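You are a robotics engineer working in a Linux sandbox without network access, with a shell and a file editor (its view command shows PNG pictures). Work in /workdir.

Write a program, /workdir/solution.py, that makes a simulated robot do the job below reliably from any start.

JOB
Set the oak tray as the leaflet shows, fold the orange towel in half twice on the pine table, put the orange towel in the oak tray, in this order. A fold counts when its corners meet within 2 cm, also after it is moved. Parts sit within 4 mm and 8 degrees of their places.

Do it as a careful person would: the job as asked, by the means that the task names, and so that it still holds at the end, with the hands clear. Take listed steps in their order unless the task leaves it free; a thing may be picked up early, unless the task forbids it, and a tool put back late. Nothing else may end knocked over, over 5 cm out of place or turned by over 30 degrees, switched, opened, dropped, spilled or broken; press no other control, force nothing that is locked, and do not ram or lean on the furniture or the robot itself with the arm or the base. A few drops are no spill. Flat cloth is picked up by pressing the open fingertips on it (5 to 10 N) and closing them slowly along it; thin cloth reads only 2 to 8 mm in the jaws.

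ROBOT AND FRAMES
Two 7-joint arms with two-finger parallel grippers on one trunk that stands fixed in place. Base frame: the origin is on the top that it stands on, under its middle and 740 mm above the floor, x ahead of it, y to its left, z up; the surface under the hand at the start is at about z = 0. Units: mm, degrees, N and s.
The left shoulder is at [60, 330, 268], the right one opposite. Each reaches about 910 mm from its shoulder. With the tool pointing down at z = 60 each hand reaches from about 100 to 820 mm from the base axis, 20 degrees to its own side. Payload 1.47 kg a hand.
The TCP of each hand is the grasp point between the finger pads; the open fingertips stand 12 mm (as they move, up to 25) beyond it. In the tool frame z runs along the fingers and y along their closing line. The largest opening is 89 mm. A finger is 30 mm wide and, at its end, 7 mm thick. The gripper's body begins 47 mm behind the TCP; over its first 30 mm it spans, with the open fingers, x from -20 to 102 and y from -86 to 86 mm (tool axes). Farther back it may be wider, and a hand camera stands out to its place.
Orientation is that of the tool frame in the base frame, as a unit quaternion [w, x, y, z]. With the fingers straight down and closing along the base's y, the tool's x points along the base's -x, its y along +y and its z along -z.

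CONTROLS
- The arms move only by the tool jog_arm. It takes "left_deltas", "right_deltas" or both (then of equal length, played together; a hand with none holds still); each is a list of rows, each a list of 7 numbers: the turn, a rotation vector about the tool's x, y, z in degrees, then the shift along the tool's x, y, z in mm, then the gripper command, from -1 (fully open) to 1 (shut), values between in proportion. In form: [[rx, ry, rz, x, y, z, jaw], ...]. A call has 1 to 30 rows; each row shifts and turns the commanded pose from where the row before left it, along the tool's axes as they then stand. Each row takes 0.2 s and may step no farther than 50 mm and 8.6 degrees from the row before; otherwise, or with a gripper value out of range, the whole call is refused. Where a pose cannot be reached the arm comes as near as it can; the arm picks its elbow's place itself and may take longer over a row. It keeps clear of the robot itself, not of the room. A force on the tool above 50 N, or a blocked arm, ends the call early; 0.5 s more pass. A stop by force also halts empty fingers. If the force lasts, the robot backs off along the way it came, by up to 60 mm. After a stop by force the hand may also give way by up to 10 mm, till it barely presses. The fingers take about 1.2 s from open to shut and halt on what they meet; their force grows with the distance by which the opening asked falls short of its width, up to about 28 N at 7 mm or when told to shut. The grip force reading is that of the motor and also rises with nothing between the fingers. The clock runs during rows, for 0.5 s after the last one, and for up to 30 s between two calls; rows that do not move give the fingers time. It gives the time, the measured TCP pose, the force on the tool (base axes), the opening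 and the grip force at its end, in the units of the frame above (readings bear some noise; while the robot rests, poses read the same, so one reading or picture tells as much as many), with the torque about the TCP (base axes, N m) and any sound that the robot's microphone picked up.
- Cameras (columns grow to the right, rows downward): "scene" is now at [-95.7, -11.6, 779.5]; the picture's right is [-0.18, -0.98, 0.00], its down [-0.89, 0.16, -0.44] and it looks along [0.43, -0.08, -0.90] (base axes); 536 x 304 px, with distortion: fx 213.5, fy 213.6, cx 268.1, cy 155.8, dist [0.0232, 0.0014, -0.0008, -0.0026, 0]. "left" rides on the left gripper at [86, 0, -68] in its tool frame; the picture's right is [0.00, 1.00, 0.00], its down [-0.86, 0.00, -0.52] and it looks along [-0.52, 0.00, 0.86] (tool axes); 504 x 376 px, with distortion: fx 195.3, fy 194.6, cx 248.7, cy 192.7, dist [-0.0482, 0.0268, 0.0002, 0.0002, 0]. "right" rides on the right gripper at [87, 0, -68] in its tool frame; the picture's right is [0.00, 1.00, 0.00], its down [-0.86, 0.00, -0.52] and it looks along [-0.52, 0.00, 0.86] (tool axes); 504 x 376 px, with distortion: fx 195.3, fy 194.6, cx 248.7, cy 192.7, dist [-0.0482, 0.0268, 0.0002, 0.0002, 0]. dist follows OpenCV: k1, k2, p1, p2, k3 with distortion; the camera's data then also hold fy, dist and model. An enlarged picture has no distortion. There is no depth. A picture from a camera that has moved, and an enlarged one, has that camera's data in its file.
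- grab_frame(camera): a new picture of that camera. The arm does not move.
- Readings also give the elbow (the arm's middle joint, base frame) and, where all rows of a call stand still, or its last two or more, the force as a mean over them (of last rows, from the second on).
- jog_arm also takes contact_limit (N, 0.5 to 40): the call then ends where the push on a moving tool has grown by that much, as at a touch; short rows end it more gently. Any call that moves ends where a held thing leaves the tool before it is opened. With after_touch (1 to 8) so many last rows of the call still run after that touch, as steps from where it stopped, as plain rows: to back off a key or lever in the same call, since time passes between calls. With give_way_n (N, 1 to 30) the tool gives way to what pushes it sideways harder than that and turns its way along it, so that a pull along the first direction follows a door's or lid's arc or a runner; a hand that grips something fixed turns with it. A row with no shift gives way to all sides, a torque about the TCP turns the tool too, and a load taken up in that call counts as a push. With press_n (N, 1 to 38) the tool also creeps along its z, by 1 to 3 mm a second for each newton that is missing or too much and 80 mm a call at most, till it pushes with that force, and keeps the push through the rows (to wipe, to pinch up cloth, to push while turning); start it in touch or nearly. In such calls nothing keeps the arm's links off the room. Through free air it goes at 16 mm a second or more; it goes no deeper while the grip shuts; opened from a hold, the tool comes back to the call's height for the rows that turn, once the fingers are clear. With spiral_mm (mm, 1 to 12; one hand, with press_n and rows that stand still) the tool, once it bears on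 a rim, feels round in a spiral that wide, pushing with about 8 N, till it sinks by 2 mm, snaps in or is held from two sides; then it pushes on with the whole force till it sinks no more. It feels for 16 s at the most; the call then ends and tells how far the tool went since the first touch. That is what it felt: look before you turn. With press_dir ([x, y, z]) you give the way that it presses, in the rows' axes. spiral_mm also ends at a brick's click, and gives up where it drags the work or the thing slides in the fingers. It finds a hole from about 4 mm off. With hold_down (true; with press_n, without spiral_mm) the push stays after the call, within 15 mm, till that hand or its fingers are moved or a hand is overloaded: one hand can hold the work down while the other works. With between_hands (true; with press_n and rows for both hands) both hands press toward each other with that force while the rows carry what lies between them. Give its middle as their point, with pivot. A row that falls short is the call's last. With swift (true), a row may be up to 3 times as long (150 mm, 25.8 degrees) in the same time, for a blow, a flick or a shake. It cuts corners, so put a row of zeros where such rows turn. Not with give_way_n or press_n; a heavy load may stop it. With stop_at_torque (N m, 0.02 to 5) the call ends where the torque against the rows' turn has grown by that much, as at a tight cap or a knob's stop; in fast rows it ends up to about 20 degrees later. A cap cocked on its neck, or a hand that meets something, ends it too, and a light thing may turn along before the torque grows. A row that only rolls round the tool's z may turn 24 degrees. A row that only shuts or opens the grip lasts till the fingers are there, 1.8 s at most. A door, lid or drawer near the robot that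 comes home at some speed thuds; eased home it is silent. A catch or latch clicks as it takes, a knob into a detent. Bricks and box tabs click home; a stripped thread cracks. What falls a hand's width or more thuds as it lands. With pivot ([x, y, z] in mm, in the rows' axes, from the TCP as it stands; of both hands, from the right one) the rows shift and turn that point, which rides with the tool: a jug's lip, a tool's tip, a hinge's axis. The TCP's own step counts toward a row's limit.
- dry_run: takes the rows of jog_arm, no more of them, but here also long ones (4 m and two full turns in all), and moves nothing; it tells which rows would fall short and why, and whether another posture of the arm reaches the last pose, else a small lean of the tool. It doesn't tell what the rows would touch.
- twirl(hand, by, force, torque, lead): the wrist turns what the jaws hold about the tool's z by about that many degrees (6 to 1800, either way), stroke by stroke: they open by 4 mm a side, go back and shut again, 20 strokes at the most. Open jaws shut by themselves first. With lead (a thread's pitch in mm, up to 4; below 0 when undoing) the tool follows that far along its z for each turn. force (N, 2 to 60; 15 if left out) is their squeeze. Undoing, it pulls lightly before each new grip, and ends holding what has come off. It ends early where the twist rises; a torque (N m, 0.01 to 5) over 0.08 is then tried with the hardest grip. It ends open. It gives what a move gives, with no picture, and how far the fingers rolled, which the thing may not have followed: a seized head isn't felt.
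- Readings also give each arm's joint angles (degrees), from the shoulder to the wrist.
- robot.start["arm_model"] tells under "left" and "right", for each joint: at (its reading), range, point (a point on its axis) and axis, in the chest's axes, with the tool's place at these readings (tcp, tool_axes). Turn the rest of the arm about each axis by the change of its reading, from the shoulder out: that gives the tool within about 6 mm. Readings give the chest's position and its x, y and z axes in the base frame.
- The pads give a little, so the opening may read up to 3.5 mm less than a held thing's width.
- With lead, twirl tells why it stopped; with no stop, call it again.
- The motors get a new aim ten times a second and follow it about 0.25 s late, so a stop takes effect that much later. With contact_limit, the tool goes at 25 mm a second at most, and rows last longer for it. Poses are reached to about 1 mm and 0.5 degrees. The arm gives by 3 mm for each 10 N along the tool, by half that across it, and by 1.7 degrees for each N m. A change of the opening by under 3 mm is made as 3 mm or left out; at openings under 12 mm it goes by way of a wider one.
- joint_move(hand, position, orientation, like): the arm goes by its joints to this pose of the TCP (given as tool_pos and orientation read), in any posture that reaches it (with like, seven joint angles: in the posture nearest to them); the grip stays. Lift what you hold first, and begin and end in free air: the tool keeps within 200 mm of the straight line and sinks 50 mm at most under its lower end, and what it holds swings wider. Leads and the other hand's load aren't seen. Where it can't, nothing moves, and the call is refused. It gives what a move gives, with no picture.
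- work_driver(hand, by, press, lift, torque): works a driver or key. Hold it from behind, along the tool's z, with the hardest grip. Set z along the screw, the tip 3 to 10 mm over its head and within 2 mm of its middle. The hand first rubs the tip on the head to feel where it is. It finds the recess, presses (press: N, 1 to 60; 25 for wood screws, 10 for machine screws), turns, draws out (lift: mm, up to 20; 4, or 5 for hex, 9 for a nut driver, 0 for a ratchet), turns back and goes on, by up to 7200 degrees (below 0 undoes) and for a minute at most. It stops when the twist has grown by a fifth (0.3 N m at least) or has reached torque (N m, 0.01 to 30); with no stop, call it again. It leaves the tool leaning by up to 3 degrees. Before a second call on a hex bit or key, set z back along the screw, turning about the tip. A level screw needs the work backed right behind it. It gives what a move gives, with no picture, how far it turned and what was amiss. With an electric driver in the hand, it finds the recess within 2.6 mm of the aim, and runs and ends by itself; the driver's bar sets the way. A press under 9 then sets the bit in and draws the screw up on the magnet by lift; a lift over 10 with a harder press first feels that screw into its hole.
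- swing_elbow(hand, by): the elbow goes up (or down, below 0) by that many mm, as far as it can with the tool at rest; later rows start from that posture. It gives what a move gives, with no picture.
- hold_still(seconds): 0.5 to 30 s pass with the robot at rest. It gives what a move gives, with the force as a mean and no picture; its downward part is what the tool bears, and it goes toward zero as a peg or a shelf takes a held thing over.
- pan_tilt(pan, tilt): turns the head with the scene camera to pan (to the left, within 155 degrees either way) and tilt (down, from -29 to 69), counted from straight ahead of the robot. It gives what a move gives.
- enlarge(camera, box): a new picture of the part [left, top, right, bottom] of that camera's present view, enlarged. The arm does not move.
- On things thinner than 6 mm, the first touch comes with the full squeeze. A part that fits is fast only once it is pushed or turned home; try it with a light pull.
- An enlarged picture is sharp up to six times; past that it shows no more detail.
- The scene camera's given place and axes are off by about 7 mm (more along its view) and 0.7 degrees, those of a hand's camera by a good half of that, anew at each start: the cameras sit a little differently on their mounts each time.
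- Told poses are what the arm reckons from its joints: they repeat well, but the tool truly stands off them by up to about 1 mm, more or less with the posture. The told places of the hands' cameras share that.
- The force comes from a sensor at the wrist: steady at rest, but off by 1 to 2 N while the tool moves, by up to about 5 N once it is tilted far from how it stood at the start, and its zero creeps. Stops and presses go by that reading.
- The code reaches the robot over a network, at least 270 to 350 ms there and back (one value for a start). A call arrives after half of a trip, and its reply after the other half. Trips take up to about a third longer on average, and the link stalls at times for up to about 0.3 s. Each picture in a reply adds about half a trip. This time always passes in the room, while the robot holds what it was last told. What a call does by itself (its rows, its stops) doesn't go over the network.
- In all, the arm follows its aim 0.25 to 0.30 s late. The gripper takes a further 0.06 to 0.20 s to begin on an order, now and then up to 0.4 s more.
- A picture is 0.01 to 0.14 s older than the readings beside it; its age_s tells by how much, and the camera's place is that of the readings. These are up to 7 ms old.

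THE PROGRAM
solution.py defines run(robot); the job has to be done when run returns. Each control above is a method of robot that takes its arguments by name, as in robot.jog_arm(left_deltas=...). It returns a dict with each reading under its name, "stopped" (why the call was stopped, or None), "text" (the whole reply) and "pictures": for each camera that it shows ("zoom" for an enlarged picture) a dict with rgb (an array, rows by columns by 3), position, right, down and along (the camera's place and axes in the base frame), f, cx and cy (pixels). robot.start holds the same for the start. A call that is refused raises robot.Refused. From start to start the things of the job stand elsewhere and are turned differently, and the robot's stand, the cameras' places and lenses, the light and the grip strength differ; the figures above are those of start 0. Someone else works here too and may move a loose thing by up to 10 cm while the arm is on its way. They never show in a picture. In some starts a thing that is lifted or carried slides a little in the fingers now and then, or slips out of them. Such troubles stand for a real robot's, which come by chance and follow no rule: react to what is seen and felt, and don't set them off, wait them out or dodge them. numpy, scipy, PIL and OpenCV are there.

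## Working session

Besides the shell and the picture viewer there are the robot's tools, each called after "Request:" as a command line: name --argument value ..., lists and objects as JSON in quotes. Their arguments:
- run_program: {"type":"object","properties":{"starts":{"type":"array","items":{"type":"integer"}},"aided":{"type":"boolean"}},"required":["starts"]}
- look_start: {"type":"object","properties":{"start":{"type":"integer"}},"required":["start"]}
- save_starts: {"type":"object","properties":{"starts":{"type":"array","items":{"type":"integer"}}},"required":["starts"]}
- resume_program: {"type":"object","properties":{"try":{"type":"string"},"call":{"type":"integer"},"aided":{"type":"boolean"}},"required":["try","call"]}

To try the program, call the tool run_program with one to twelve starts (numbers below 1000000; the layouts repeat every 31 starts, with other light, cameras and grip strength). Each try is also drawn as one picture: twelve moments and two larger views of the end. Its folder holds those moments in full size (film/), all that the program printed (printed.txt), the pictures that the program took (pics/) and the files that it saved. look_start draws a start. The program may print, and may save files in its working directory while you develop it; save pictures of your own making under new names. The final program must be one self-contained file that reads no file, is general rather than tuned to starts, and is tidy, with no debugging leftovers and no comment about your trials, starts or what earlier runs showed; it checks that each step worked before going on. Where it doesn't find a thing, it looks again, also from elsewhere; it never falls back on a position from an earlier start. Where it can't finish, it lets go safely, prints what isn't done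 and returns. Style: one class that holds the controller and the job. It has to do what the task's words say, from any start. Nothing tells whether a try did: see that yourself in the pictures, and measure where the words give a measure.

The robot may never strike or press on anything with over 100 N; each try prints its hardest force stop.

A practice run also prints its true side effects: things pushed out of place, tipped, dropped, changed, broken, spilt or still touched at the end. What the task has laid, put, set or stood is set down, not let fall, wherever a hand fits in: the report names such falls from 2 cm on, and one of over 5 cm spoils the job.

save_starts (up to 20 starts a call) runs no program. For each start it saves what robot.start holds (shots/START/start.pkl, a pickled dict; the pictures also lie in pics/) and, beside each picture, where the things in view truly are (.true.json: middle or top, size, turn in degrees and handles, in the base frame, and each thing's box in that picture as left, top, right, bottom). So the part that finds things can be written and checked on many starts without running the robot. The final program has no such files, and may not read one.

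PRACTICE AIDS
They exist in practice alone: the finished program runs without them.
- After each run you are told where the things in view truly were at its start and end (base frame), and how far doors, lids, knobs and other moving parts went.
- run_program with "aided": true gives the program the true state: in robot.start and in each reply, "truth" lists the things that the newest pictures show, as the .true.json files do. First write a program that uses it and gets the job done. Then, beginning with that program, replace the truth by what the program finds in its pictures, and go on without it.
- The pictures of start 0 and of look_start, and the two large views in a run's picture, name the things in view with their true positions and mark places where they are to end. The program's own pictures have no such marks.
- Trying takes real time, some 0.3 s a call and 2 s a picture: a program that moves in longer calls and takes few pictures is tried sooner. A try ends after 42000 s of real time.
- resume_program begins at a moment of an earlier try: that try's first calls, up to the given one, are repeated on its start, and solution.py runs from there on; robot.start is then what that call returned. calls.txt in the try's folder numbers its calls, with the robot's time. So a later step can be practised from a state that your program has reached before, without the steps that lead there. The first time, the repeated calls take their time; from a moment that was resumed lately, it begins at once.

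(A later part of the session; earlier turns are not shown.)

```bash
cd /workdir && ls && wc -l src/* dev/* && cat src/6_towel.py
```

```text
__pycache__
dev
pics
runs
shots
solution.py
src
start0
tmp
   149 src/0_geometry.py
   333 src/1_vision.py
    62 src/2_cloth.py
    87 src/3_arm.py
   284 src/4_control.py
   243 src/5_tray.py
   196 src/6_towel.py
   168 dev/base.py
    17 dev/data.py
    67 dev/e1.py
    29 dev/e2.py
    19 dev/e3.py
    27 dev/e4.py
    93 dev/e5.py
    13 dev/e6.py
     2 dev/ed.py
    60 dev/lib.py
    30 dev/m_t.py
     3 dev/m_tray.py
    11 dev/m_x.py
    16 dev/mk.sh
    17 dev/mont.py
     4 dev/show.sh
    15 dev/tr.sh
   113 dev/trace.py
     3 dev/tw.sh
     2 dev/var.sh
  2063 total

    # ------------------------------------------------------------ handling the towel

    def lane(self):
        """The y from which the table is free for the towel, to the left of the tray."""
        return placed(self.where["tray"], SHAPES["tray"].points)[:, 1].max() + 62

    def see_towel(self, middle, height, z=300):
        """The towel's outline from two sides, by the left hand."""
        out = bearing(middle - SHOULDER["left"]) / 2
        headings = sorted((out - 80, out + 80), key=lambda heading: abs(heading - self.here("left")[3]))
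        path = [(at(middle, z) + 0.1 * z * toward(heading), attitude(heading)) for heading in headings]
        self.rise("left", 150)
        self.opening["left"] = FULL_OPEN
        self.ready("left", path)
        views = [self.look("left")]
        self.move("left", path[1])
        return Outline(views + [self.look("left")], height, self.bare_table())

    def pinch(self, spots, width, least, then):
        """Presses the open fingertips on the cloth at each hand's point and heading, shuts them and lifts a little."""
        poses = {}
        for hand, (point, heading) in spots.items():
            self.rise(hand, 100)
            self.opening[hand] = width
            leaning = [spot(point, attitude(heading, lean, heading), 0) for lean in (0, 12, -12, 24, -24)]
            paths = [[raised(pose, 90), pose, raised(pose, 90), *then[hand]] for pose in leaning]
            path = max(paths, key=lambda path: min(self.plan(hand, path)[0], 6))
            self.ready(hand, path)
            poses[hand] = path[1]
        self.follow({hand: [raised(pose, spots[hand][0][2] + 1)] for hand, pose in poses.items()}, step=30)
        jaws = np.r_[[self.jaw(hand)] * 5, np.linspace(self.jaw(hand), 1, 7)]
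        self.call("jog_arm", **{hand + "_deltas": [[0] * 6 + [jaw] for jaw in jaws.tolist()] for hand in spots}, press_n=6)
        self.grip(spots, 0)
        self.follow({hand: [raised(pose, 25)] for hand, pose in poses.items()}, step=15)
        if min(map(self.width, spots)) < least:
            raise Setback("the jaws did not get the towel")

    def sweep(self, hand, y, heading, stops):
        """A path of the fingertips by x, height and lean; the right hand, which reaches across, leans more."""
        share, lean_to = (1, 33) if hand == "right" else (0.75, 0)
        return [spot([x, y], attitude(heading * SIDE[hand], share * lean, lean_to), z) for x, z, lean in stops]

    def over_edge(self, hand, y, heading, drop, end):
        """The way out over the table's far edge with a hanging cloth, down, and back, which draws it out flat."""
        return self.sweep(hand, y, heading, ((FAR_EDGE - 90, drop + 50, 42), (FAR_EDGE + 20, drop + 20, 47),
                                             (FAR_EDGE + 22, 50, 47), (FAR_EDGE - 50, 20, 42), (end, 10, 22)))

    def leave(self, hands, width):
        """Lets go of a cloth that was drawn toward the robot, and backs away from it."""
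        self.grip(hands, width)
        paths = {}
        for hand in hands:
            position, axes = self.pose(hand)
            paths[hand] = [(position + [-12, -6 * SIDE[hand] * (len(hands) - 1), 18], axes), (position + [20, 0, 130], axes)]
        self.follow(paths)

    def see_tail(self, near):
        """The lowest corner of the hanging towel, by the right hand from the side."""
        views = []
        for aside in (70, -35):
            position = at(near + aside * SIDEWAYS[:, 1] - 150 * SIDEWAYS[:, 2], max(near[2], 150))
            self.move("right", (position, SIDEWAYS))
            views.append(self.look("right"))
        tail, miss = lowest_corner(views)
        if miss > 20 or norm((tail - near)[:2]) > 150 or not 70 < tail[2] < 240:
            raise Setback("the towel does not hang by a corner")
        return tail

    def diagonal(self, span):
        """The way to lay the towel down by its diagonal: slantwise, so that the other corners trail behind."""
        stops = ((420, 228, 33), (450, 188, 33), (620, 112, 38), (700, 25, 42))
        return {hand: self.sweep(hand, -30 + 0.9 * apart, 70, [(430, 320, 33)]) + self.sweep(hand, self.lane() + apart, 70, stops)
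                for hand, apart in (("left", span), ("right", 0))}

    def take_diagonal(self, outline):
        """Lifts the towel by a corner and catches the opposite one, which hangs lowest. Gives their distance."""
        y, heading = self.lane(), -105
        top = np.array([535, max(y + 60, 40), 610])
        tail = at(top - [15, 50, 0], 150)
        point, inward, _ = min(outline.tips(), key=lambda tip: tip[2] + 0.15 * (tip[0] - outline.middle) @ toward(30))
        self.pinch({"left": (at(point + 4 * toward(inward), 4), inward)}, 46, 1,
                   {"left": [(top, attitude(heading, 35, -20)), *self.diagonal(450)["left"]]})
        self.move("left", raised(self.pose("left"), 190), (top, attitude(heading, 35, -20)), step=40)
        self.opening["right"] = FULL_OPEN
        self.ready("right", [(at(tail - 150 * SIDEWAYS[:, 2], 190), SIDEWAYS), (tail, SIDEWAYS), self.diagonal(0)["right"][0]])
        for _ in range(7):
            near, tail = tail, self.see_tail(tail)
            held = placed(self.pose("left"), 20 * UP)
            side = wrap(bearing(tail - held) + 75)
            turn = np.clip(heading + np.clip(side, -25, 25) - side, -185, 10) - heading
            if abs(turn) > 25 and norm((tail - held)[:2]) > 30:
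                heading += turn
                self.move("left", (top, attitude(heading, 35, -20)))
                self.call("hold_still", seconds=1)
                tail = at(held, 0) + rot(UP * turn) @ (tail - at(held, 0))
            elif norm(tail - near) < 45:
                catch = tail + 6 * UP - 14 * SIDEWAYS[:, 2]
                self.move("right", (catch - 70 * SIDEWAYS[:, 2], SIDEWAYS), (catch, SIDEWAYS), step=25)
                self.grip(["right"], 0)
                if self.width("right") > 1:
                    return norm(held - tail)
                self.grip(["right"], FULL_OPEN)
                self.move("right", (catch - 100 * SIDEWAYS[:, 2], SIDEWAYS))
        raise Setback("the jaws did not get the hanging corner")

    def lay_diagonal(self, span):
        """Lays the towel down, folded along its diagonal. The right hand keeps its corner."""
        paths = self.diagonal(span)
        self.follow({hand: path[:1] for hand, path in paths.items()}, step=35)
        self.ready("right", paths["right"] + self.over_edge("right", self.lane(), 45, 280, 450), sway=50)
        self.ready("left", paths["left"], sway=50)
        self.follow({hand: path[1:] for hand, path in paths.items()}, step=25)
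        self.move("left", raised(self.pose("left"), -15))
        self.grip(["left"], 50)
        position, axes = self.pose("left")
        self.move("left", (position + [0, 25, 30], axes), (position + [-20, 25, 110], axes))

    def draw_flat(self, span):
        """The left hand takes the corner that shares a long edge with the right's, and both draw the towel out."""
        y = self.lane()
        expected = np.array([500, y + 0.67 * span, 0])
        outline = self.see_towel(expected + 30 * AHEAD, 4, 230)
        tips = [tip for tip in outline.tips() if norm(tip[0] - expected) < 100 and tip[2] < 112]
        if not tips:
            raise Setback("the towel's next corner does not show")
        point, inward, _ = min(tips, key=lambda tip: norm(tip[0] - expected))
        right, left = self.over_edge("right", y, 45, 280, 450), lambda far: self.over_edge("left", far, 45, 280, 450)
        self.pinch({"left": (at(point + 4 * toward(inward), 4), inward)}, 46, 1, {"left": left(y + 390)})
        self.follow({"left": [raised(self.pose("left"), 70), left(y + 330)[0]],
                     "right": [raised(self.pose("right"), 75), right[0]]}, step=35)
        self.ready("right", right, sway=60)
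        self.move("left", left(y + 425)[0], contact_limit=3.5)
        far = placed(self.pose("left"), 25 * UP)[1] - 8
        if abs(far - y - TOWEL[0]) > 30:
            raise Setback("the hands do not hold the ends of a long edge")
        self.follow({"left": left(far), "right": right}, step=25)
        self.leave(SIDE, 45)

    def fold_lengthwise(self, outline):
        """Lifts the flat towel by the middles of its short edges, so that it folds, and draws it onto the table."""
        frame, (length, _) = outline.frame(90)
        ends = {hand: placed(frame, [-side * (length - 15), outline.section(frame, *sorted((-side * length, -side * 0.6 * length)))
                                     .mean(), 4]) for hand, side in SIDE.items()}
        along, span = bearing(ends["left"] - ends["right"]), norm(ends["left"] - ends["right"])
        paths = {hand: self.over_edge(hand, self.lane() + 15 + (hand == "left") * (span + 4), 90, 140, 480) for hand in SIDE}
        self.pinch({hand: (ends[hand], along + 180 * (hand == "left")) for hand in SIDE}, 60, 1.5, paths)
        self.follow({hand: [raised(self.pose(hand), 70), *path] for hand, path in paths.items()}, step=25)
        self.leave(SIDE, 40)

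    def fold_across(self, outline):
        """Lifts the strip by its middle, so that it folds again, and draws it onto the table."""
        frame, (length, breadth) = outline.frame(90)
        across = frame[0], frame[1] @ rot(UP * -90)
        point = placed(across, [breadth - 55, outline.section(across, -0.8 * breadth, 0.8 * breadth).mean(), 10])
        path = self.over_edge("left", self.lane() + 90, 90, 200, 490)
        self.pinch({"left": (point, bearing(across[1][:, 0]))}, 65, 6, {"left": path})
        self.move("left", raised(self.pose("left"), 200), *path, step=25)
        self.leave(["left"], 40)

    def into_bay(self, side):
        """The way to draw the folded towel along the tray's bay: over the table's far edge, or along the table."""
        tray = self.where["tray"]
        middle, back = placed(tray, BAY_MIDDLE), tray[1][:, 1] * np.sign(tray[1][:2, 1].sum())
        if back[0] > 0.7:
            far = max(FAR_EDGE + 30 - middle[0], 180)
            stops = [(50, 310, 35), (far, 250, 42), (far, 60, 42)]
        else:
            stops = [(390, 225, 42), (380, 200, 42), (240, 130, 40)]
        return [spot(middle + behind * back, attitude(bearing(back) + 90 * side, lean, bearing(back)), z)
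                for behind, z, lean in stops + [(120, 48, 35), (-40, 30, 28), (-88, 14, 22)]]

    def lay_in_tray(self, outline):
        """Takes the folded towel by its last fold, lifts it and draws it into the tray."""
        frame, (length, _) = outline.frame(0)
        side = 1 if abs(self.where["tray"][1][0, 1]) > 0.7 else -1
        point, heading = placed(frame, [12 - length, 0, 14]), bearing(frame[1][:, 0]) + 90 * side
        path = [spot(point + shift, attitude(heading, 28, 50), shift[2]) for shift in ([55, 0, 130], [70, -50, 280])]
        path += self.into_bay(side)
        self.park("left")
        self.pinch({"right": (point, heading)}, 60, 8, {"right": path})
        self.move("right", *path, step=25)
        self.grip(["right"], 38)
        position, axes = self.pose("right")
        self.move("right", (position - 60 * axes[:, 2], axes), (at(position, 200), axes), step=25)

    def put_towel_down(self):
        """Lays down what the hands hold of the towel, so that a held corner stands out, and lets go."""
        hands, y = [hand for hand in SIDE if self.opening[hand] == 0], self.lane()
        holding = [hand for hand in hands if self.width(hand) > 1 and self.pose(hand)[0][2] > 70]
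        stops = {"left": ((y + 220, 130), (y + 350, 12)), "right": ((y + 60, 130), (y + 30, 12))}
        if holding:
            self.follow({hand: [self.sweep(hand, at_y, 80, [(580, z, 25)])[0] for at_y, z in stops[hand]] for hand in holding},
                        step=30)
        if hands:
            self.leave(hands, 50)
```

```bash
cd /workdir && cat src/4_control.py && cat dev/m_t.py && cat dev/trace.py && cat dev/mk.sh dev/tw.sh
```

```text
# ---------------------------------------------------------------- controller and job

class Job:
    GRIP_HEIGHT = {"yellow": 4, "pink": 4, "teal": 4, "crock": 6, "cork": 6.5, "dish": 9, "soap": 7}
    HOLDER = {"cork": "crock", "soap": "dish"}
    SEAT_HEIGHT = {"cork": 25.5, "soap": 13}
    SURVEY = {"left": [(450, 300, 300, -135, 0, 0), (540, 320, 240, -90, 30, -20), (470, 260, 250, -45, 0, 0),
                       (480, 200, 210, -10, 28, -90), (500, 330, 230, 10, 22, 150), (480, 420, 280, -60, 20, 30),
                       (450, 500, 300, -90, 0, 0)],
              "right": [(450, -260, 300, 135, 0, 0), (580, -250, 240, 90, 30, 0), (520, -240, 230, 45, 0, 0),
                        (430, -270, 230, 0, 22, 180), (450, -110, 230, 0, 0, 0), (430, 80, 220, -15, 25, 110),
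                        (520, -20, 230, -60, 0, 0)]}

    def __init__(self, robot):
        self.robot, self.last = robot, robot.start
        self.arms = {hand: Arm(hand, robot.start["arm_model"][hand]) for hand in SIDE}
        self.opening = {hand: FULL_OPEN for hand in SIDE}
        self.mount = {camera: np.zeros(6) for camera in ("scene", *SIDE)}
        self.lens = {hand: View(robot.start["pictures"][hand], np.zeros(6)) for hand in SIDE}
        for hand, lens in self.lens.items():
            lens.pose = compose(inverse(self.pose(hand)), lens.told)
        self.where, self.match, self.set, self.held = {}, {}, [], None
        self.cloth = np.zeros((0, 3))

    # ------------------------------------------------------------ moving

    def call(self, control, **arguments):
        reply = getattr(self.robot, control)(**arguments)
        if "left_tool_pos" in reply:
            self.last = reply
        if self.held:
            name, hand, hold = self.held
            if "left the tool" in reply["text"] or self.width(hand) < 12:
                self.held = None
            else:
                self.where[name] = compose(self.pose(hand), inverse(hold))
        return reply

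    def pose(self, hand):
        w, *vector = self.last[hand + "_orientation"]
        return np.array(self.last[hand + "_tool_pos"], float), Rotation.from_quat([*vector, w]).as_matrix()

    def width(self, hand):
        return self.last[hand + "_width"]

    def joints(self, hand):
        return np.array([self.last[hand + "_joint angles"]], float)

    def here(self, hand):
        return coordinates(hand, self.pose(hand), self.joints(hand)[0, 6])

    def jaw(self, hand):
        return float(1 - 2 * min(self.opening[hand] / FULL_OPEN, 1))

    def transit(self, hand, legs, end, sway):
        """The room of the arm and the hand while the joints turn from posture to posture, for many such ways."""
        arm, start = self.arms[hand], self.pose(hand)
        corners = np.r_[np.concatenate(hand_pieces(self.width(hand))), [[102, 0, -47]]]
        floor = min(placed(start, corners)[:, 2].min(), placed(end, corners)[:, 2].min(), 120) - 25
        margins = []
        for i in range(1, 2 * len(legs) - 2):
            between = (legs[i // 2] + legs[(i + 1) // 2]) / 2
            tcp, tool = arm.forward(between)[:2]
            margins += [arm.room(between) + 4, tcp[:, 2] + (tool[:, 2] @ corners.T).min(1) - floor,
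                        sway + 10 - norm(tcp - start[0] - i / (2 * len(legs) - 2) * (end[0] - start[0])),
                        tcp[:, 2] - min(start[0][2], end[0][2]) + 45]
        return np.min(margins, 0)

    def plan(self, hand, path, sway=150):
        """The room that the arm has along a path, and the postures to go through first if the present one won't do.

        The posture may change on the way to the path's start, or beforehand with the tool at rest.
        """
        arm, now, start = self.arms[hand], self.joints(hand), self.pose(hand)
        best = arm.rehearse(now, tracks({hand: self.here(hand)}, {hand: path}, 50, 12)[hand][1:]).min(), []
        for end, *rest in (path, [start, *path]):
            postures = arm.postures(end) if best[0] < 10 else []
            if len(postures):
                legs, change = np.linspace(now, postures, 5), abs(postures - now).max(1)
                if end is start:
                    legs = np.array([arm.reach(leg, start, 6)[0] for leg in legs])
                room = arm.rehearse(postures, tracks({hand: coordinates(hand, end)}, {hand: rest}, 50, 12)[hand]).min(0)
                room = np.minimum(room, self.transit(hand, legs, end, sway))
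                i = np.argmax(np.minimum(room, 16) - change / 40)
                size = change[i] / 40 if end is start else abs(postures[i, 0] - now[0, 0]) / 80
                if room[i] > best[0] + 2:
                    best = room[i], legs[[4] if size < 1 else [2, 4] if size < 2 else [1, 2, 3, 4], i]
        return best

    def ready(self, hand, path, sway=150, least=-6):
        """Goes to the start of a path, in a posture from which the arm can follow all of it."""
        room, legs = self.plan(hand, path, sway)
        if room < least:
            raise Setback(f"the {hand} arm has no room for that")
        with contextlib.suppress(self.robot.Refused):
            for leg in legs:
                (tcp,), (tool,) = self.arms[hand].forward(leg[None])[:2]
                *vector, w = Rotation.from_matrix(tool).as_quat().tolist()
                self.call("joint_move", hand=hand, position=tcp.tolist(), orientation=[w, *vector], like=leg.tolist())
        self.move(hand, path[0])

    def follow(self, paths, step=45, **options):
        """Moves the hands through their waypoints. With a contact limit, tells whether something was touched."""
        rows = {}
        for hand, poses in tracks({hand: self.here(hand) for hand in paths}, paths, step, 8).items():
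            arm, now = self.arms[hand], self.joints(hand)
            if arm.rehearse(now, poses)[0, 0] < min(-12, arm.room(now)[0] - 5):
                raise Setback(f"the {hand} arm would run out of room")
            steps = [compose(inverse(a), b) for a, b in zip(poses, poses[1:])]
            rows[hand + "_deltas"] = [np.r_[rotvec(turn), shift, self.jaw(hand)].tolist() for shift, turn in steps]
        for first in range(0, len(steps), 30):
            reply = self.call("jog_arm", **{key: value[first:first + 30] for key, value in rows.items()}, **options)
            if reply["stopped"] and "contact_limit" in options and "left the tool" not in reply["stopped"]:
                return True
            if reply["stopped"] or "out of reach" in reply["text"]:
                raise Setback(reply["stopped"] or "a pose is out of reach")
        return False

    def move(self, hand, *path, **options):
        return self.follow({hand: path}, **options)

    def grip(self, hands, width):
        """Opens or shuts the jaws. A grip that stalls before it squeezes is eased and shut again."""
        self.opening.update({hand: width for hand in hands})
        self.call("jog_arm", **{hand + "_deltas": [[0] * 6 + [self.jaw(hand)]] for hand in hands})
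        for hand in list(hands) * 2:
            if width == 0 and self.last[hand + "_gripper_force"] < 13:
                eased = 1 - 2 * min((self.width(hand) + 6) / FULL_OPEN, 1)
                self.call("jog_arm", **{hand + "_deltas": [[0] * 6 + [eased], [0] * 6 + [1]]})

    def press(self, hand, force, **options):
        self.call("jog_arm", **{hand + "_deltas": [[0] * 6 + [self.jaw(hand)]] * 7}, press_n=force, **options)

    def rise(self, hand, height):
        position, axes = self.pose(hand)
        if position[2] < height - 5:
            self.move(hand, (at(position, height), axes), step=30)

    def park(self, hand):
        home = np.array([440.0, -470 * SIDE[hand], 290]), attitude(70 * SIDE[hand])
        if norm(self.pose(hand)[0] - home[0]) > 50:
            self.rise(hand, 170)
            if self.plan(hand, [home])[0] < 4:
                self.rise(hand, 260)
            self.ready(hand, [home], sway=200, least=-12)

    def clearance(self, points, ignore=(), table=True):
        """How near points come to the table, the cloths and the other things."""
        gaps = [points[:, 2].min() + 3] * table
        for name, pose in self.where.items():
            x, y, z = within(pose, points).T
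            if name == "leaflet":
                gaps.append(np.maximum(0.877 * (x - 94) + 0.48 * z, abs(y) - 210).min())
            elif name == "tray":
                outside = np.max([abs(x) - 135, abs(y) - 140, z + 3 - np.where(x > 53, WELL_TOP, TRAY_RIM)], 0)
                in_bay = np.min([88 - abs(x - BAY_MIDDLE[0]), 131 - abs(y), z + 3 - TRAY_FLOOR], 0)
                gaps.append(np.maximum(outside, in_bay).min() + 99 * (name in ignore))
            elif name not in ignore:
                gaps.append(SHAPES[name].distance(pose, points).min())
        if len(self.cloth):
            gaps.append(np.maximum(KDTree(self.cloth[:, :2]).query(points[:, :2])[0], points[:, 2] - 80).min() + 2)
        return min(gaps)

    # ------------------------------------------------------------ looking

    def view_of(self, camera, picture):
        pieces = [placed(self.pose(camera), piece) for piece in hand_pieces(self.width(camera))] if camera in SIDE else []
        return View(picture, self.mount[camera], pieces)

    def look(self, camera):
        return self.view_of(camera, self.call("grab_frame", camera=camera)["pictures"][camera])

    def close_up(self, hand, point, radius):
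        lens = self.lens[hand]
        corners = within(self.pose(hand), point) + box((-radius, radius), (-radius, radius), [0]) @ lens.pose[1].T
        pixels = np.int32(np.clip(lens.project(corners), 0, np.array(lens.clear.shape[::-1]) - 1))
        if np.ptp(pixels, axis=0).min() < 40:
            return self.look(hand)
        reply = self.call("enlarge", camera=hand, box=np.r_[pixels.min(0), pixels.max(0)].tolist())
        return self.view_of(hand, reply["pictures"]["zoom"])

    def survey(self):
        """Looks the table over with both hands, calibrates their cameras and finds everything."""
        views = {hand: [self.look(hand)] for hand in SIDE}
        self.follow({hand: [(at(self.pose(hand)[0] * [0.9, 1, 1], 300), self.pose(hand)[1])] for hand in SIDE})
        for stops in zip(*self.SURVEY.values()):
            self.follow({hand: [(np.array(stop[:3], float), attitude(*stop[3:]))] for hand, stop in zip(SIDE, stops)})
            for hand in SIDE:
                views[hand].append(self.look(hand))
        for hand in SIDE:
            self.mount[hand] = calibrate(views[hand])
            for view in views[hand]:
                view.remount(self.mount[hand])
        for name in ("leaflet", "tray", "board", *PARTS):
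            self.where[name] = search(name, views["right"][2:] + views["left"][3:5], self.open_table(name))[1]
        self.cloth = Outline(views["left"][1:4], 12, self.bare_table()).inside
        sheet = [(94 - z * 145 / 265, y, z) for z, count in ((265, 22), (200, 8), (130, 8), (60, 8))
                 for y in np.linspace(-210, 210, count)]
        for arm in self.arms.values():
            arm.leaflet = placed(self.where["leaflet"], sheet)

    def open_table(self, name):
        if name == "leaflet":
            return GRID[..., 0] < 320
        x, y, _ = np.moveaxis(within(self.where["leaflet"], GRID), -1, 0)
        in_reach = np.min([norm(GRID - at(shoulder, 0)) for shoulder in SHOULDER.values()], 0) < 690
        return ((x > 105) | (abs(y) > 220)) & (abs(GRID[..., 0] - 450) < 270) & in_reach

    def bare_table(self):
        """The spots of an outline that are not on the tray or the board, whose wood is nearly the towel's colour."""
        return np.all([SHAPES[name].distance(self.where[name], Outline.SPOTS + 4 * UP) > 5 for name in ("tray", "board")], 0)

    def find_again(self, name, tried):
        """Looks the whole table over for a thing that is not at the spots tried."""
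        self.park("left")
        self.rise("right", 200)
        views = []
        for stop in self.SURVEY["right"][1:]:
            self.ready("right", [(np.array(stop[:3], float), attitude(*stop[3:]))])
            views.append(self.look("right"))
        untried = np.all([norm(GRID - at(point, 0)) > 35 for point in tried], 0)
        self.where[name] = search(name, views, self.open_table(name) & untried)[1]

    def focus(self, name):
        """The point to look at: a part's middle, or the tray's next empty well."""
        if name in PARTS:
            return np.minimum(self.where[name][0], [np.inf, np.inf, 55])
        empty = [(80, 0.8 * well[1], WELL_TOP) for part, well in WELLS.items() if part not in self.set]
        return placed(self.where[name], (empty + [(50, 0, WELL_TOP)])[0])

    def view_on(self, hand, name):
        """A close view of a thing, less what the parts in the hand or in the tray cover."""
        view = self.close_up(hand, self.focus(name), 75 if name in PARTS else 300 if self.held or "dish" in self.set else 150)
        for part in self.set * (name == "tray") + list(self.held[:1] if self.held else ()):
            view.hide(placed(self.where[part], SHAPES[part].points))
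        return view

    def still_there(self, hand, name):
        view, before = self.view_on(hand, name), self.where[name]
        if name in PARTS:
            score, pose = refine(SHAPES[name], [view], before, [3, 3, 0], [0, 0, 4])
        else:
            score, pose = locate(name, [view], before, self.open_table(name))
        across = np.cross(pose[0] - before[0], unit(before[0] - view.pose[0]))
        return score > 0.45 * self.match[name] and norm(across) < (4 if name in PARTS else 6)

    def keep_track(self, views, but):
        """Follows loose parts that someone has moved, so that the hands keep clear of them."""
        for name in set(BRIGHT_PARTS) - {but, *self.set, self.held and self.held[0]}:
            points = placed(self.where[name], 0.7 * SHAPES[name].points)[None]
            in_sight = [view for view in views if sample(view.clear, view.project(points)).all()]
            if in_sight and colour_vote(SHAPES[name].colour, in_sight, points).mean() < 0.1:
                score, pose = search(name, views, self.open_table(name) & (norm(GRID - at(points[0, 0], 0)) < 125))
                if score > 0.25:
                    self.where[name] = pose

    def inspect(self, name):
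        """Measures a thing from opposite sides, and searches for it if it has gone."""
        tried, height = [], 210 if name == "tray" and "dish" in self.set else 150
        for attempt in range(6):
            middle, paths = self.focus(name), {}
            for hand in ("right", "left")[:1 + (name in PARTS)]:
                out = bearing(middle - SHOULDER[hand]) / 2 + 25 * (attempt % 2)
                headings = sorted((out - 75, out + 75), key=lambda heading: abs(heading - self.here(hand)[3]))
                paths[hand] = [(at(middle, height) + 15 * toward(heading), attitude(heading)) for heading in headings]
            hand = self.held[1] if self.held else max(paths, key=lambda hand: min(self.plan(hand, paths[hand])[0], 4))
            self.park(other(hand))
            self.rise(hand, 150)
            self.ready(hand, paths[hand])
            views, wide = [self.view_on(hand, name)], [self.look(hand)]
            self.move(hand, paths[hand][1])
            views.append(self.view_on(hand, name))
            self.keep_track(wide + [self.look(hand)], name)
            score, pose = locate(name, views, self.where[name], self.open_table(name))
            if score > 0.32 - 0.01 * attempt:
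                self.where[name], self.match[name] = pose, score
                if norm(self.focus(name) - middle) < 30:
                    return views
            elif attempt % 2:
                tried.append(middle)
                self.find_again(name, tried)
        raise Setback(f"the {name} is not to be seen")
_fl=Job.follow
def _fw(self,paths,*a,**k):
    if len(paths)==2 and len(paths['left'])==4: self.look('scene'); towel('hang')
    return _fl(self,paths,*a,**k)
Job.follow=_fw
def fine(j,tag):
    k=_corners()
    if tag=='fold1': say('RESULT',tag,k[0]-k[3],k[1]-k[2])
    else: say('RESULT',tag,max(norm(a-b) for a in k for b in k),(k-k.mean(0)*[1,1,0]).round().astype(int))
@guarded
def run(robot):
    j = Job(robot); clear_table(j); say('CLEARED'); m=j.cloth.mean(0); y=j.lane()
    for attempt in range(2):
        try:
            j.park('right'); o=j.see_towel(m,10,240+60*attempt)
            span=j.take_diagonal(o); j.lay_diagonal(span); j.draw_flat(span); j.park('right')
            o=j.see_towel(np.array([570,y+195,0]),4)
            if o.area<92000: raise Setback('not flat')
            break
        except Setback:
            j.put_towel_down(); m=np.array([590,y+220,0])
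    else: return
    j.fold_lengthwise(o); j.park('right')
    o=j.see_towel(np.array([550,y+195,0]),8); fine(j,'fold1')
    j.fold_across(o)
    o=j.see_towel(np.array([570,y+100,0]),12,200); fine(j,'fold2')
    j.lay_in_tray(o)
    c=placed(j.where['tray'],BAY_MIDDLE)
    for h in (80,-80): j.ready('right',[(at(c,200)+20*toward(h),attitude(h))]); j.look('right')
    fine(j,'end'); towel(); say('bay',within(j.where['tray'],_S['truth']['orange towel']['centre'])-BAY_MIDDLE)


# ---- dev-only tracing
import json, time, pickle, os, traceback
_N={'yellow':'yellow miniature','pink':'pink miniature','teal':'teal miniature','crock':'stoneware crock','cork':'wide cork','dish':'china dish','soap':'olive soap tablet','tray':'oak tray','board':'toiletries board','leaflet':'oak tray leaflet'}
_S={'job':None,'truth':{},'n':0,'depth':0}
def _f(a):
    if isinstance(a,tuple) and len(a)==2 and getattr(a[1],'shape',0)==(3,3): return f"({_f(a[0])} y{bearing(a[1][:,0]):.0f} t{angle_between(a[1][:,2],UP):.0f})"
    if isinstance(a,np.ndarray): return '['+','.join(_f(x) for x in a)+']' if a.size<13 else '..'
    if isinstance(a,(list,tuple)): return '['+','.join(_f(x) for x in a)+']' if len(a)<8 else '..'
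    if isinstance(a,dict): return '{'+','.join(f'{k}:{_f(x)}' for k,x in a.items())+'}'
    if isinstance(a,(float,np.floating)): return ('%.2f'%a if abs(a)<1 else '%.1f'%a if abs(a)<30 else '%.0f'%a).replace('0.','.',int(abs(a)<1))
    return str(a) if isinstance(a,(str,int,bool,np.bool_,np.integer,type(None))) else '_'
def say(*a):
    with open('say.txt','a') as f: print(f"#{_S['n']}",*map(_f,a),file=f)
def _err(name,pose):
    t=_S['truth'].get(_N[name])
    return t and ('err',(pose[0]-t['centre'])[:2+(name in PARTS)].round(1),'' if SHAPES[name].round else wrap(bearing(pose[1][:,0])-t['yaw'],90),t['tilt'])
def towel(tag=''):
    t=_S['truth'].get('orange towel')
    if t: k=np.array(t['own_corners']); say('TOWEL',tag,k.astype(int),t['lies_open'],'top',int(t['top_z']),'d',[int(norm(k[i]-k[j])) for i,j in ((0,1),(1,2),(2,3),(3,0),(0,2),(1,3))]); return k
_call=Job.call
def _logged(self,name,**kw):
    _S['job']=self
    try: r=_call(self,name,**kw)
    except self.robot.Refused as e: _S['n']+=1; say('REFUSED',name,str(e)[:200]); raise
    _S['n']+=1
    _S['truth'].update({t['name']:t for t in r.get('truth',[]) if 'top' not in t})
    with open('log.jsonl','a') as f: f.write(json.dumps({'call':name,'n':_S['n'],'camera':kw.get('camera'),'mount':self.mount,**{k:v for k,v in r.items() if k not in ('pictures','text')}},default=lambda a:a.tolist())+'\n')
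    pickle.dump((_S['n'],dict({k:v for k,v in self.__dict__.items() if k not in ('robot','last','arms','lens')},cloth=np.int16(self.cloth[::3]),sheet=np.float32(self.arms['left'].leaflet))),open('states.pkl','ab'))
    extra=[l[:130] for l in r['text'].split('\n') if not l.startswith(('time_s','left_','right_','chest','head pan','taken','hardest','stops so')) and 'joints allow' not in l and 'times; it' not in l and 'as much as was asked' not in l]
    if extra: say('TEXT',name,extra)
    if 'contact_limit' in kw and r['stopped'] or 'press_n' in kw: h='left' if 'left_deltas' in kw else 'right'; say('touch',h[0],str(r[h+'_tool_pos']),r[h+'_force'])
    return r
Job.call=_logged
def _wrap(owner,name,after):
    fn=owner[name] if isinstance(owner,dict) else getattr(owner,name,None)
    if fn is None: return
    def w(*a,**k):
        _S['depth']+=isinstance(owner,dict)
        try: r=fn(*a,**k)
        finally: _S['depth']-=isinstance(owner,dict)
        if not _S['depth']: after(r,*a)
        return r
    owner.__setitem__(name,w) if isinstance(owner,dict) else setattr(owner,name,w)
_name=lambda sh:[k for k,v in SHAPES.items() if v is sh][0]
def _draw(tag,sh,views,pose):
    v=views[-1]; im=v.rgb[:,:,::-1].copy(); im[v.clear==0]=im[v.clear==0]//4*3+np.uint8([60,0,0])
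    for q in v.project(sh.outline(pose,v.pose[0],120)[0]): cv2.circle(im,tuple(int(x) for x in q*16),20,(0,0,255),-1,cv2.LINE_AA,4)
    cv2.imwrite(f"o{_S['n']:03d}_{tag}_{_name(sh)}.jpg",im)
for _k in ('search','locate'): _wrap(globals(),_k,lambda r,n,v,*a:(say('search' if len(v)>1 else 'refine',n,r[0],r[1],*(_err(n,r[1]) or ())),_draw('search',SHAPES[n],v,r[1])))
_wrap(globals(),'refine',lambda r,sh,v,p,*a:(say('refine',_name(sh),r[0],r[1][0]-p[0],angle_between(r[1][1][:,2],p[1][:,2]),*(_err(_name(sh),r[1]) or ())),_draw('refine',sh,v,r[1])))
_wrap(globals(),'colour_vote',lambda r,c,v,p:len(p)==1 and r.mean()<.2 and say('vote',r.mean(),p.mean(1)[0]))
_wrap(globals(),'calibrate',lambda r,v:say('calib',r))
_wrap(Job,'choose',lambda r,s,n,*a:say('choose',n,r[0],compose(s.where[n],r[1]),r[2],compose(r[3],r[1])))
_wrap(Job,'grip',lambda r,s,hs,w:w==0 and say('grip',*[(h[0],s.width(h),s.last[h+'_gripper_force']) for h in hs]))
_wrap(Job,'seated',lambda r,s,n:say('seated',n,r,compose(inverse(s.seat(n)),s.where[n])))
_wrap(Job,'inspect_tray',lambda r,s:say('tray',s.where['tray'],*(_err('tray',s.where['tray']) or ())))
_ready=Job.ready
def _r(self,hand,path,sway=150,**k):
    room,p=self.plan(hand,path,sway)
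    if room<6: say('TIGHT',hand,room,path[0])
    _ready(self,hand,path,sway,**k)
Job.ready=_r
_init=Setback.__init__
def _sb(self,m):
    say('SETBACK',m[:110]); _init(self,m); _S[m]=_S.get(m,0)+1
    if _S[m]>_S.get('max',2): raise RuntimeError('dev stop')
Setback.__init__=_sb
def save(j,tag): pickle.dump({k:v for k,v in j.__dict__.items() if k in ('mount','where','opening')},open(f"state_{tag}.pkl",'wb')); say('SAVED',tag)
def guarded(main):
    def run(robot):
        try: main(robot)
        except Setback: pass
        except Exception: say('CRASH '+traceback.format_exc()[-500:] if 'dev stop' not in traceback.format_exc()[-12:] else 'DEV STOP')
    return run
def boot(robot):
    import base64,zlib
    robot.start['pictures']={h:robot.grab_frame(camera=h)['pictures'][h] for h in SIDE}; _S['n']+=2
    for h in SIDE: open('log.jsonl','a').write(json.dumps({'call':'grab_frame','n':1+(h=='right'),'camera':h,**{k:v for k,v in robot.start.items() if k.startswith(('left_','right_'))}})+'\n')
    j=Job(robot); j.look('scene')
    if _STATE:
        st=pickle.loads(zlib.decompress(base64.b64decode(_STATE)))
        for a in j.arms.values(): a.leaflet=st['sheet']
        j.__dict__.update(st)
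    else:
        for n,full in _N.items():
            t=_S['truth'].get(full)
            if t: j.where[n]=(np.array(t['centre'])*[1,1,n in PARTS],rot(UP*(t['yaw']-90*(n in('board','leaflet')))))
    return j
def _corners():
    t=_S['truth'].get('orange towel'); return np.array(t['own_corners']) if t else np.zeros((4,3))
_oi=Outline.__init__
def _o(self,views,height,*a,**k):
    _oi(self,views,height,*a,**k); K=_corners(); lo=np.r_[self.points.min(0)[:2]-25]; hi=self.points.max(0)[:2]+25
    G=np.stack(np.meshgrid(np.arange(hi[0],lo[0],-1.),np.arange(hi[1],lo[1],-1.),float(height),indexing='ij'),-1)[:,:,0]
    im=sample(views[-1].rgb,views[-1].project(G))[:,:,::-1].copy(); P=lambda p:np.int32((hi-p[...,:2])[...,::-1])
    cv2.polylines(im,[P(self.points)],True,(255,0,0),1)
    for i,c in enumerate(K): cv2.circle(im,tuple(P(c).tolist()),2,(0,160,0),-1); cv2.putText(im,str(i),tuple((P(c)+[3,-3]).tolist()),0,.4,(0,120,0),1)
    for p,d,an in self.tips(): cv2.line(im,tuple(P(p).tolist()),tuple(P(p+15*toward(d)).tolist()),(255,255,255),1)
    cv2.imwrite(f"c{_S['n']:03d}.jpg",im); f,h=self.frame(90)
    say('outline',int(self.area/100),2*h,f[0][:2],bearing(f[1][:,0]),'tips',[(int(an),int(norm(K[:,:2]-p[:2]).argmin()),(K[norm(K[:,:2]-p[:2]).argmin()]-p)[:2]@rot(UP*d)[:2,:2]) for p,d,an in self.tips()[:4]]); towel()
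Outline.__init__=_o
def _tl(r,views):
    K=_corners(); say('tail',r[0],r[1],'err',r[0]-K[K[:,2].argmin()]); v=views[-1]; im=v.rgb[:,:,::-1].copy(); cv2.polylines(im,[cloth_patch(v.redness()*v.clear,.56)[1]],True,(255,0,0),1)
    cv2.circle(im,tuple(np.int32(v.project(r[0])).tolist()),3,(0,255,0),1); cv2.imwrite(f"t{_S['n']:03d}.jpg",im)
_wrap(globals(),'lowest_corner',_tl)
_wrap(Job,'take_diagonal',lambda r,s,*a:towel('caught %d'%r))
def clear_table(j):
    j.survey(); j.level_camera(); T=_S['truth']
    for n in PARTS[:4]:
        if j.where[n][0][0]>372 and j.where[n][0][1]>j.lane()-50: j.set_part(n)
    j.park('right')
#!/bin/bash
# mk.sh MAIN [RUN N] : dev build = src + trace + main (+ the job's state at my call number N of RUN, for boot())
cd /workdir; rm -f tmp/v.png; cat src/[0-8]*.py dev/trace.py dev/$1.py > solution.py
python3 - $2 $3 >> solution.py <<'P'
import sys,pickle,zlib,base64
st=None
if len(sys.argv)>2:
    f=open(f'runs/{sys.argv[1]}/states.pkl','rb')
    while True:
        try: n,s=pickle.load(f)
        except EOFError: break
        if n>int(sys.argv[2]): break
    st=base64.b64encode(zlib.compress(pickle.dumps(s)))
print('_STATE=',st)
P
python3 -m py_compile solution.py
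#!/bin/bash
# tw.sh RUN [starts] : towel lines
for d in /workdir/runs/$1_start${2:-*}; do echo "== ${d##*/}"; sed -n '/CLEARED/,$p' $d/say.txt | grep -vE "${3:-touch|CLEARED}" | cut -c1-${4:-150}; done
```

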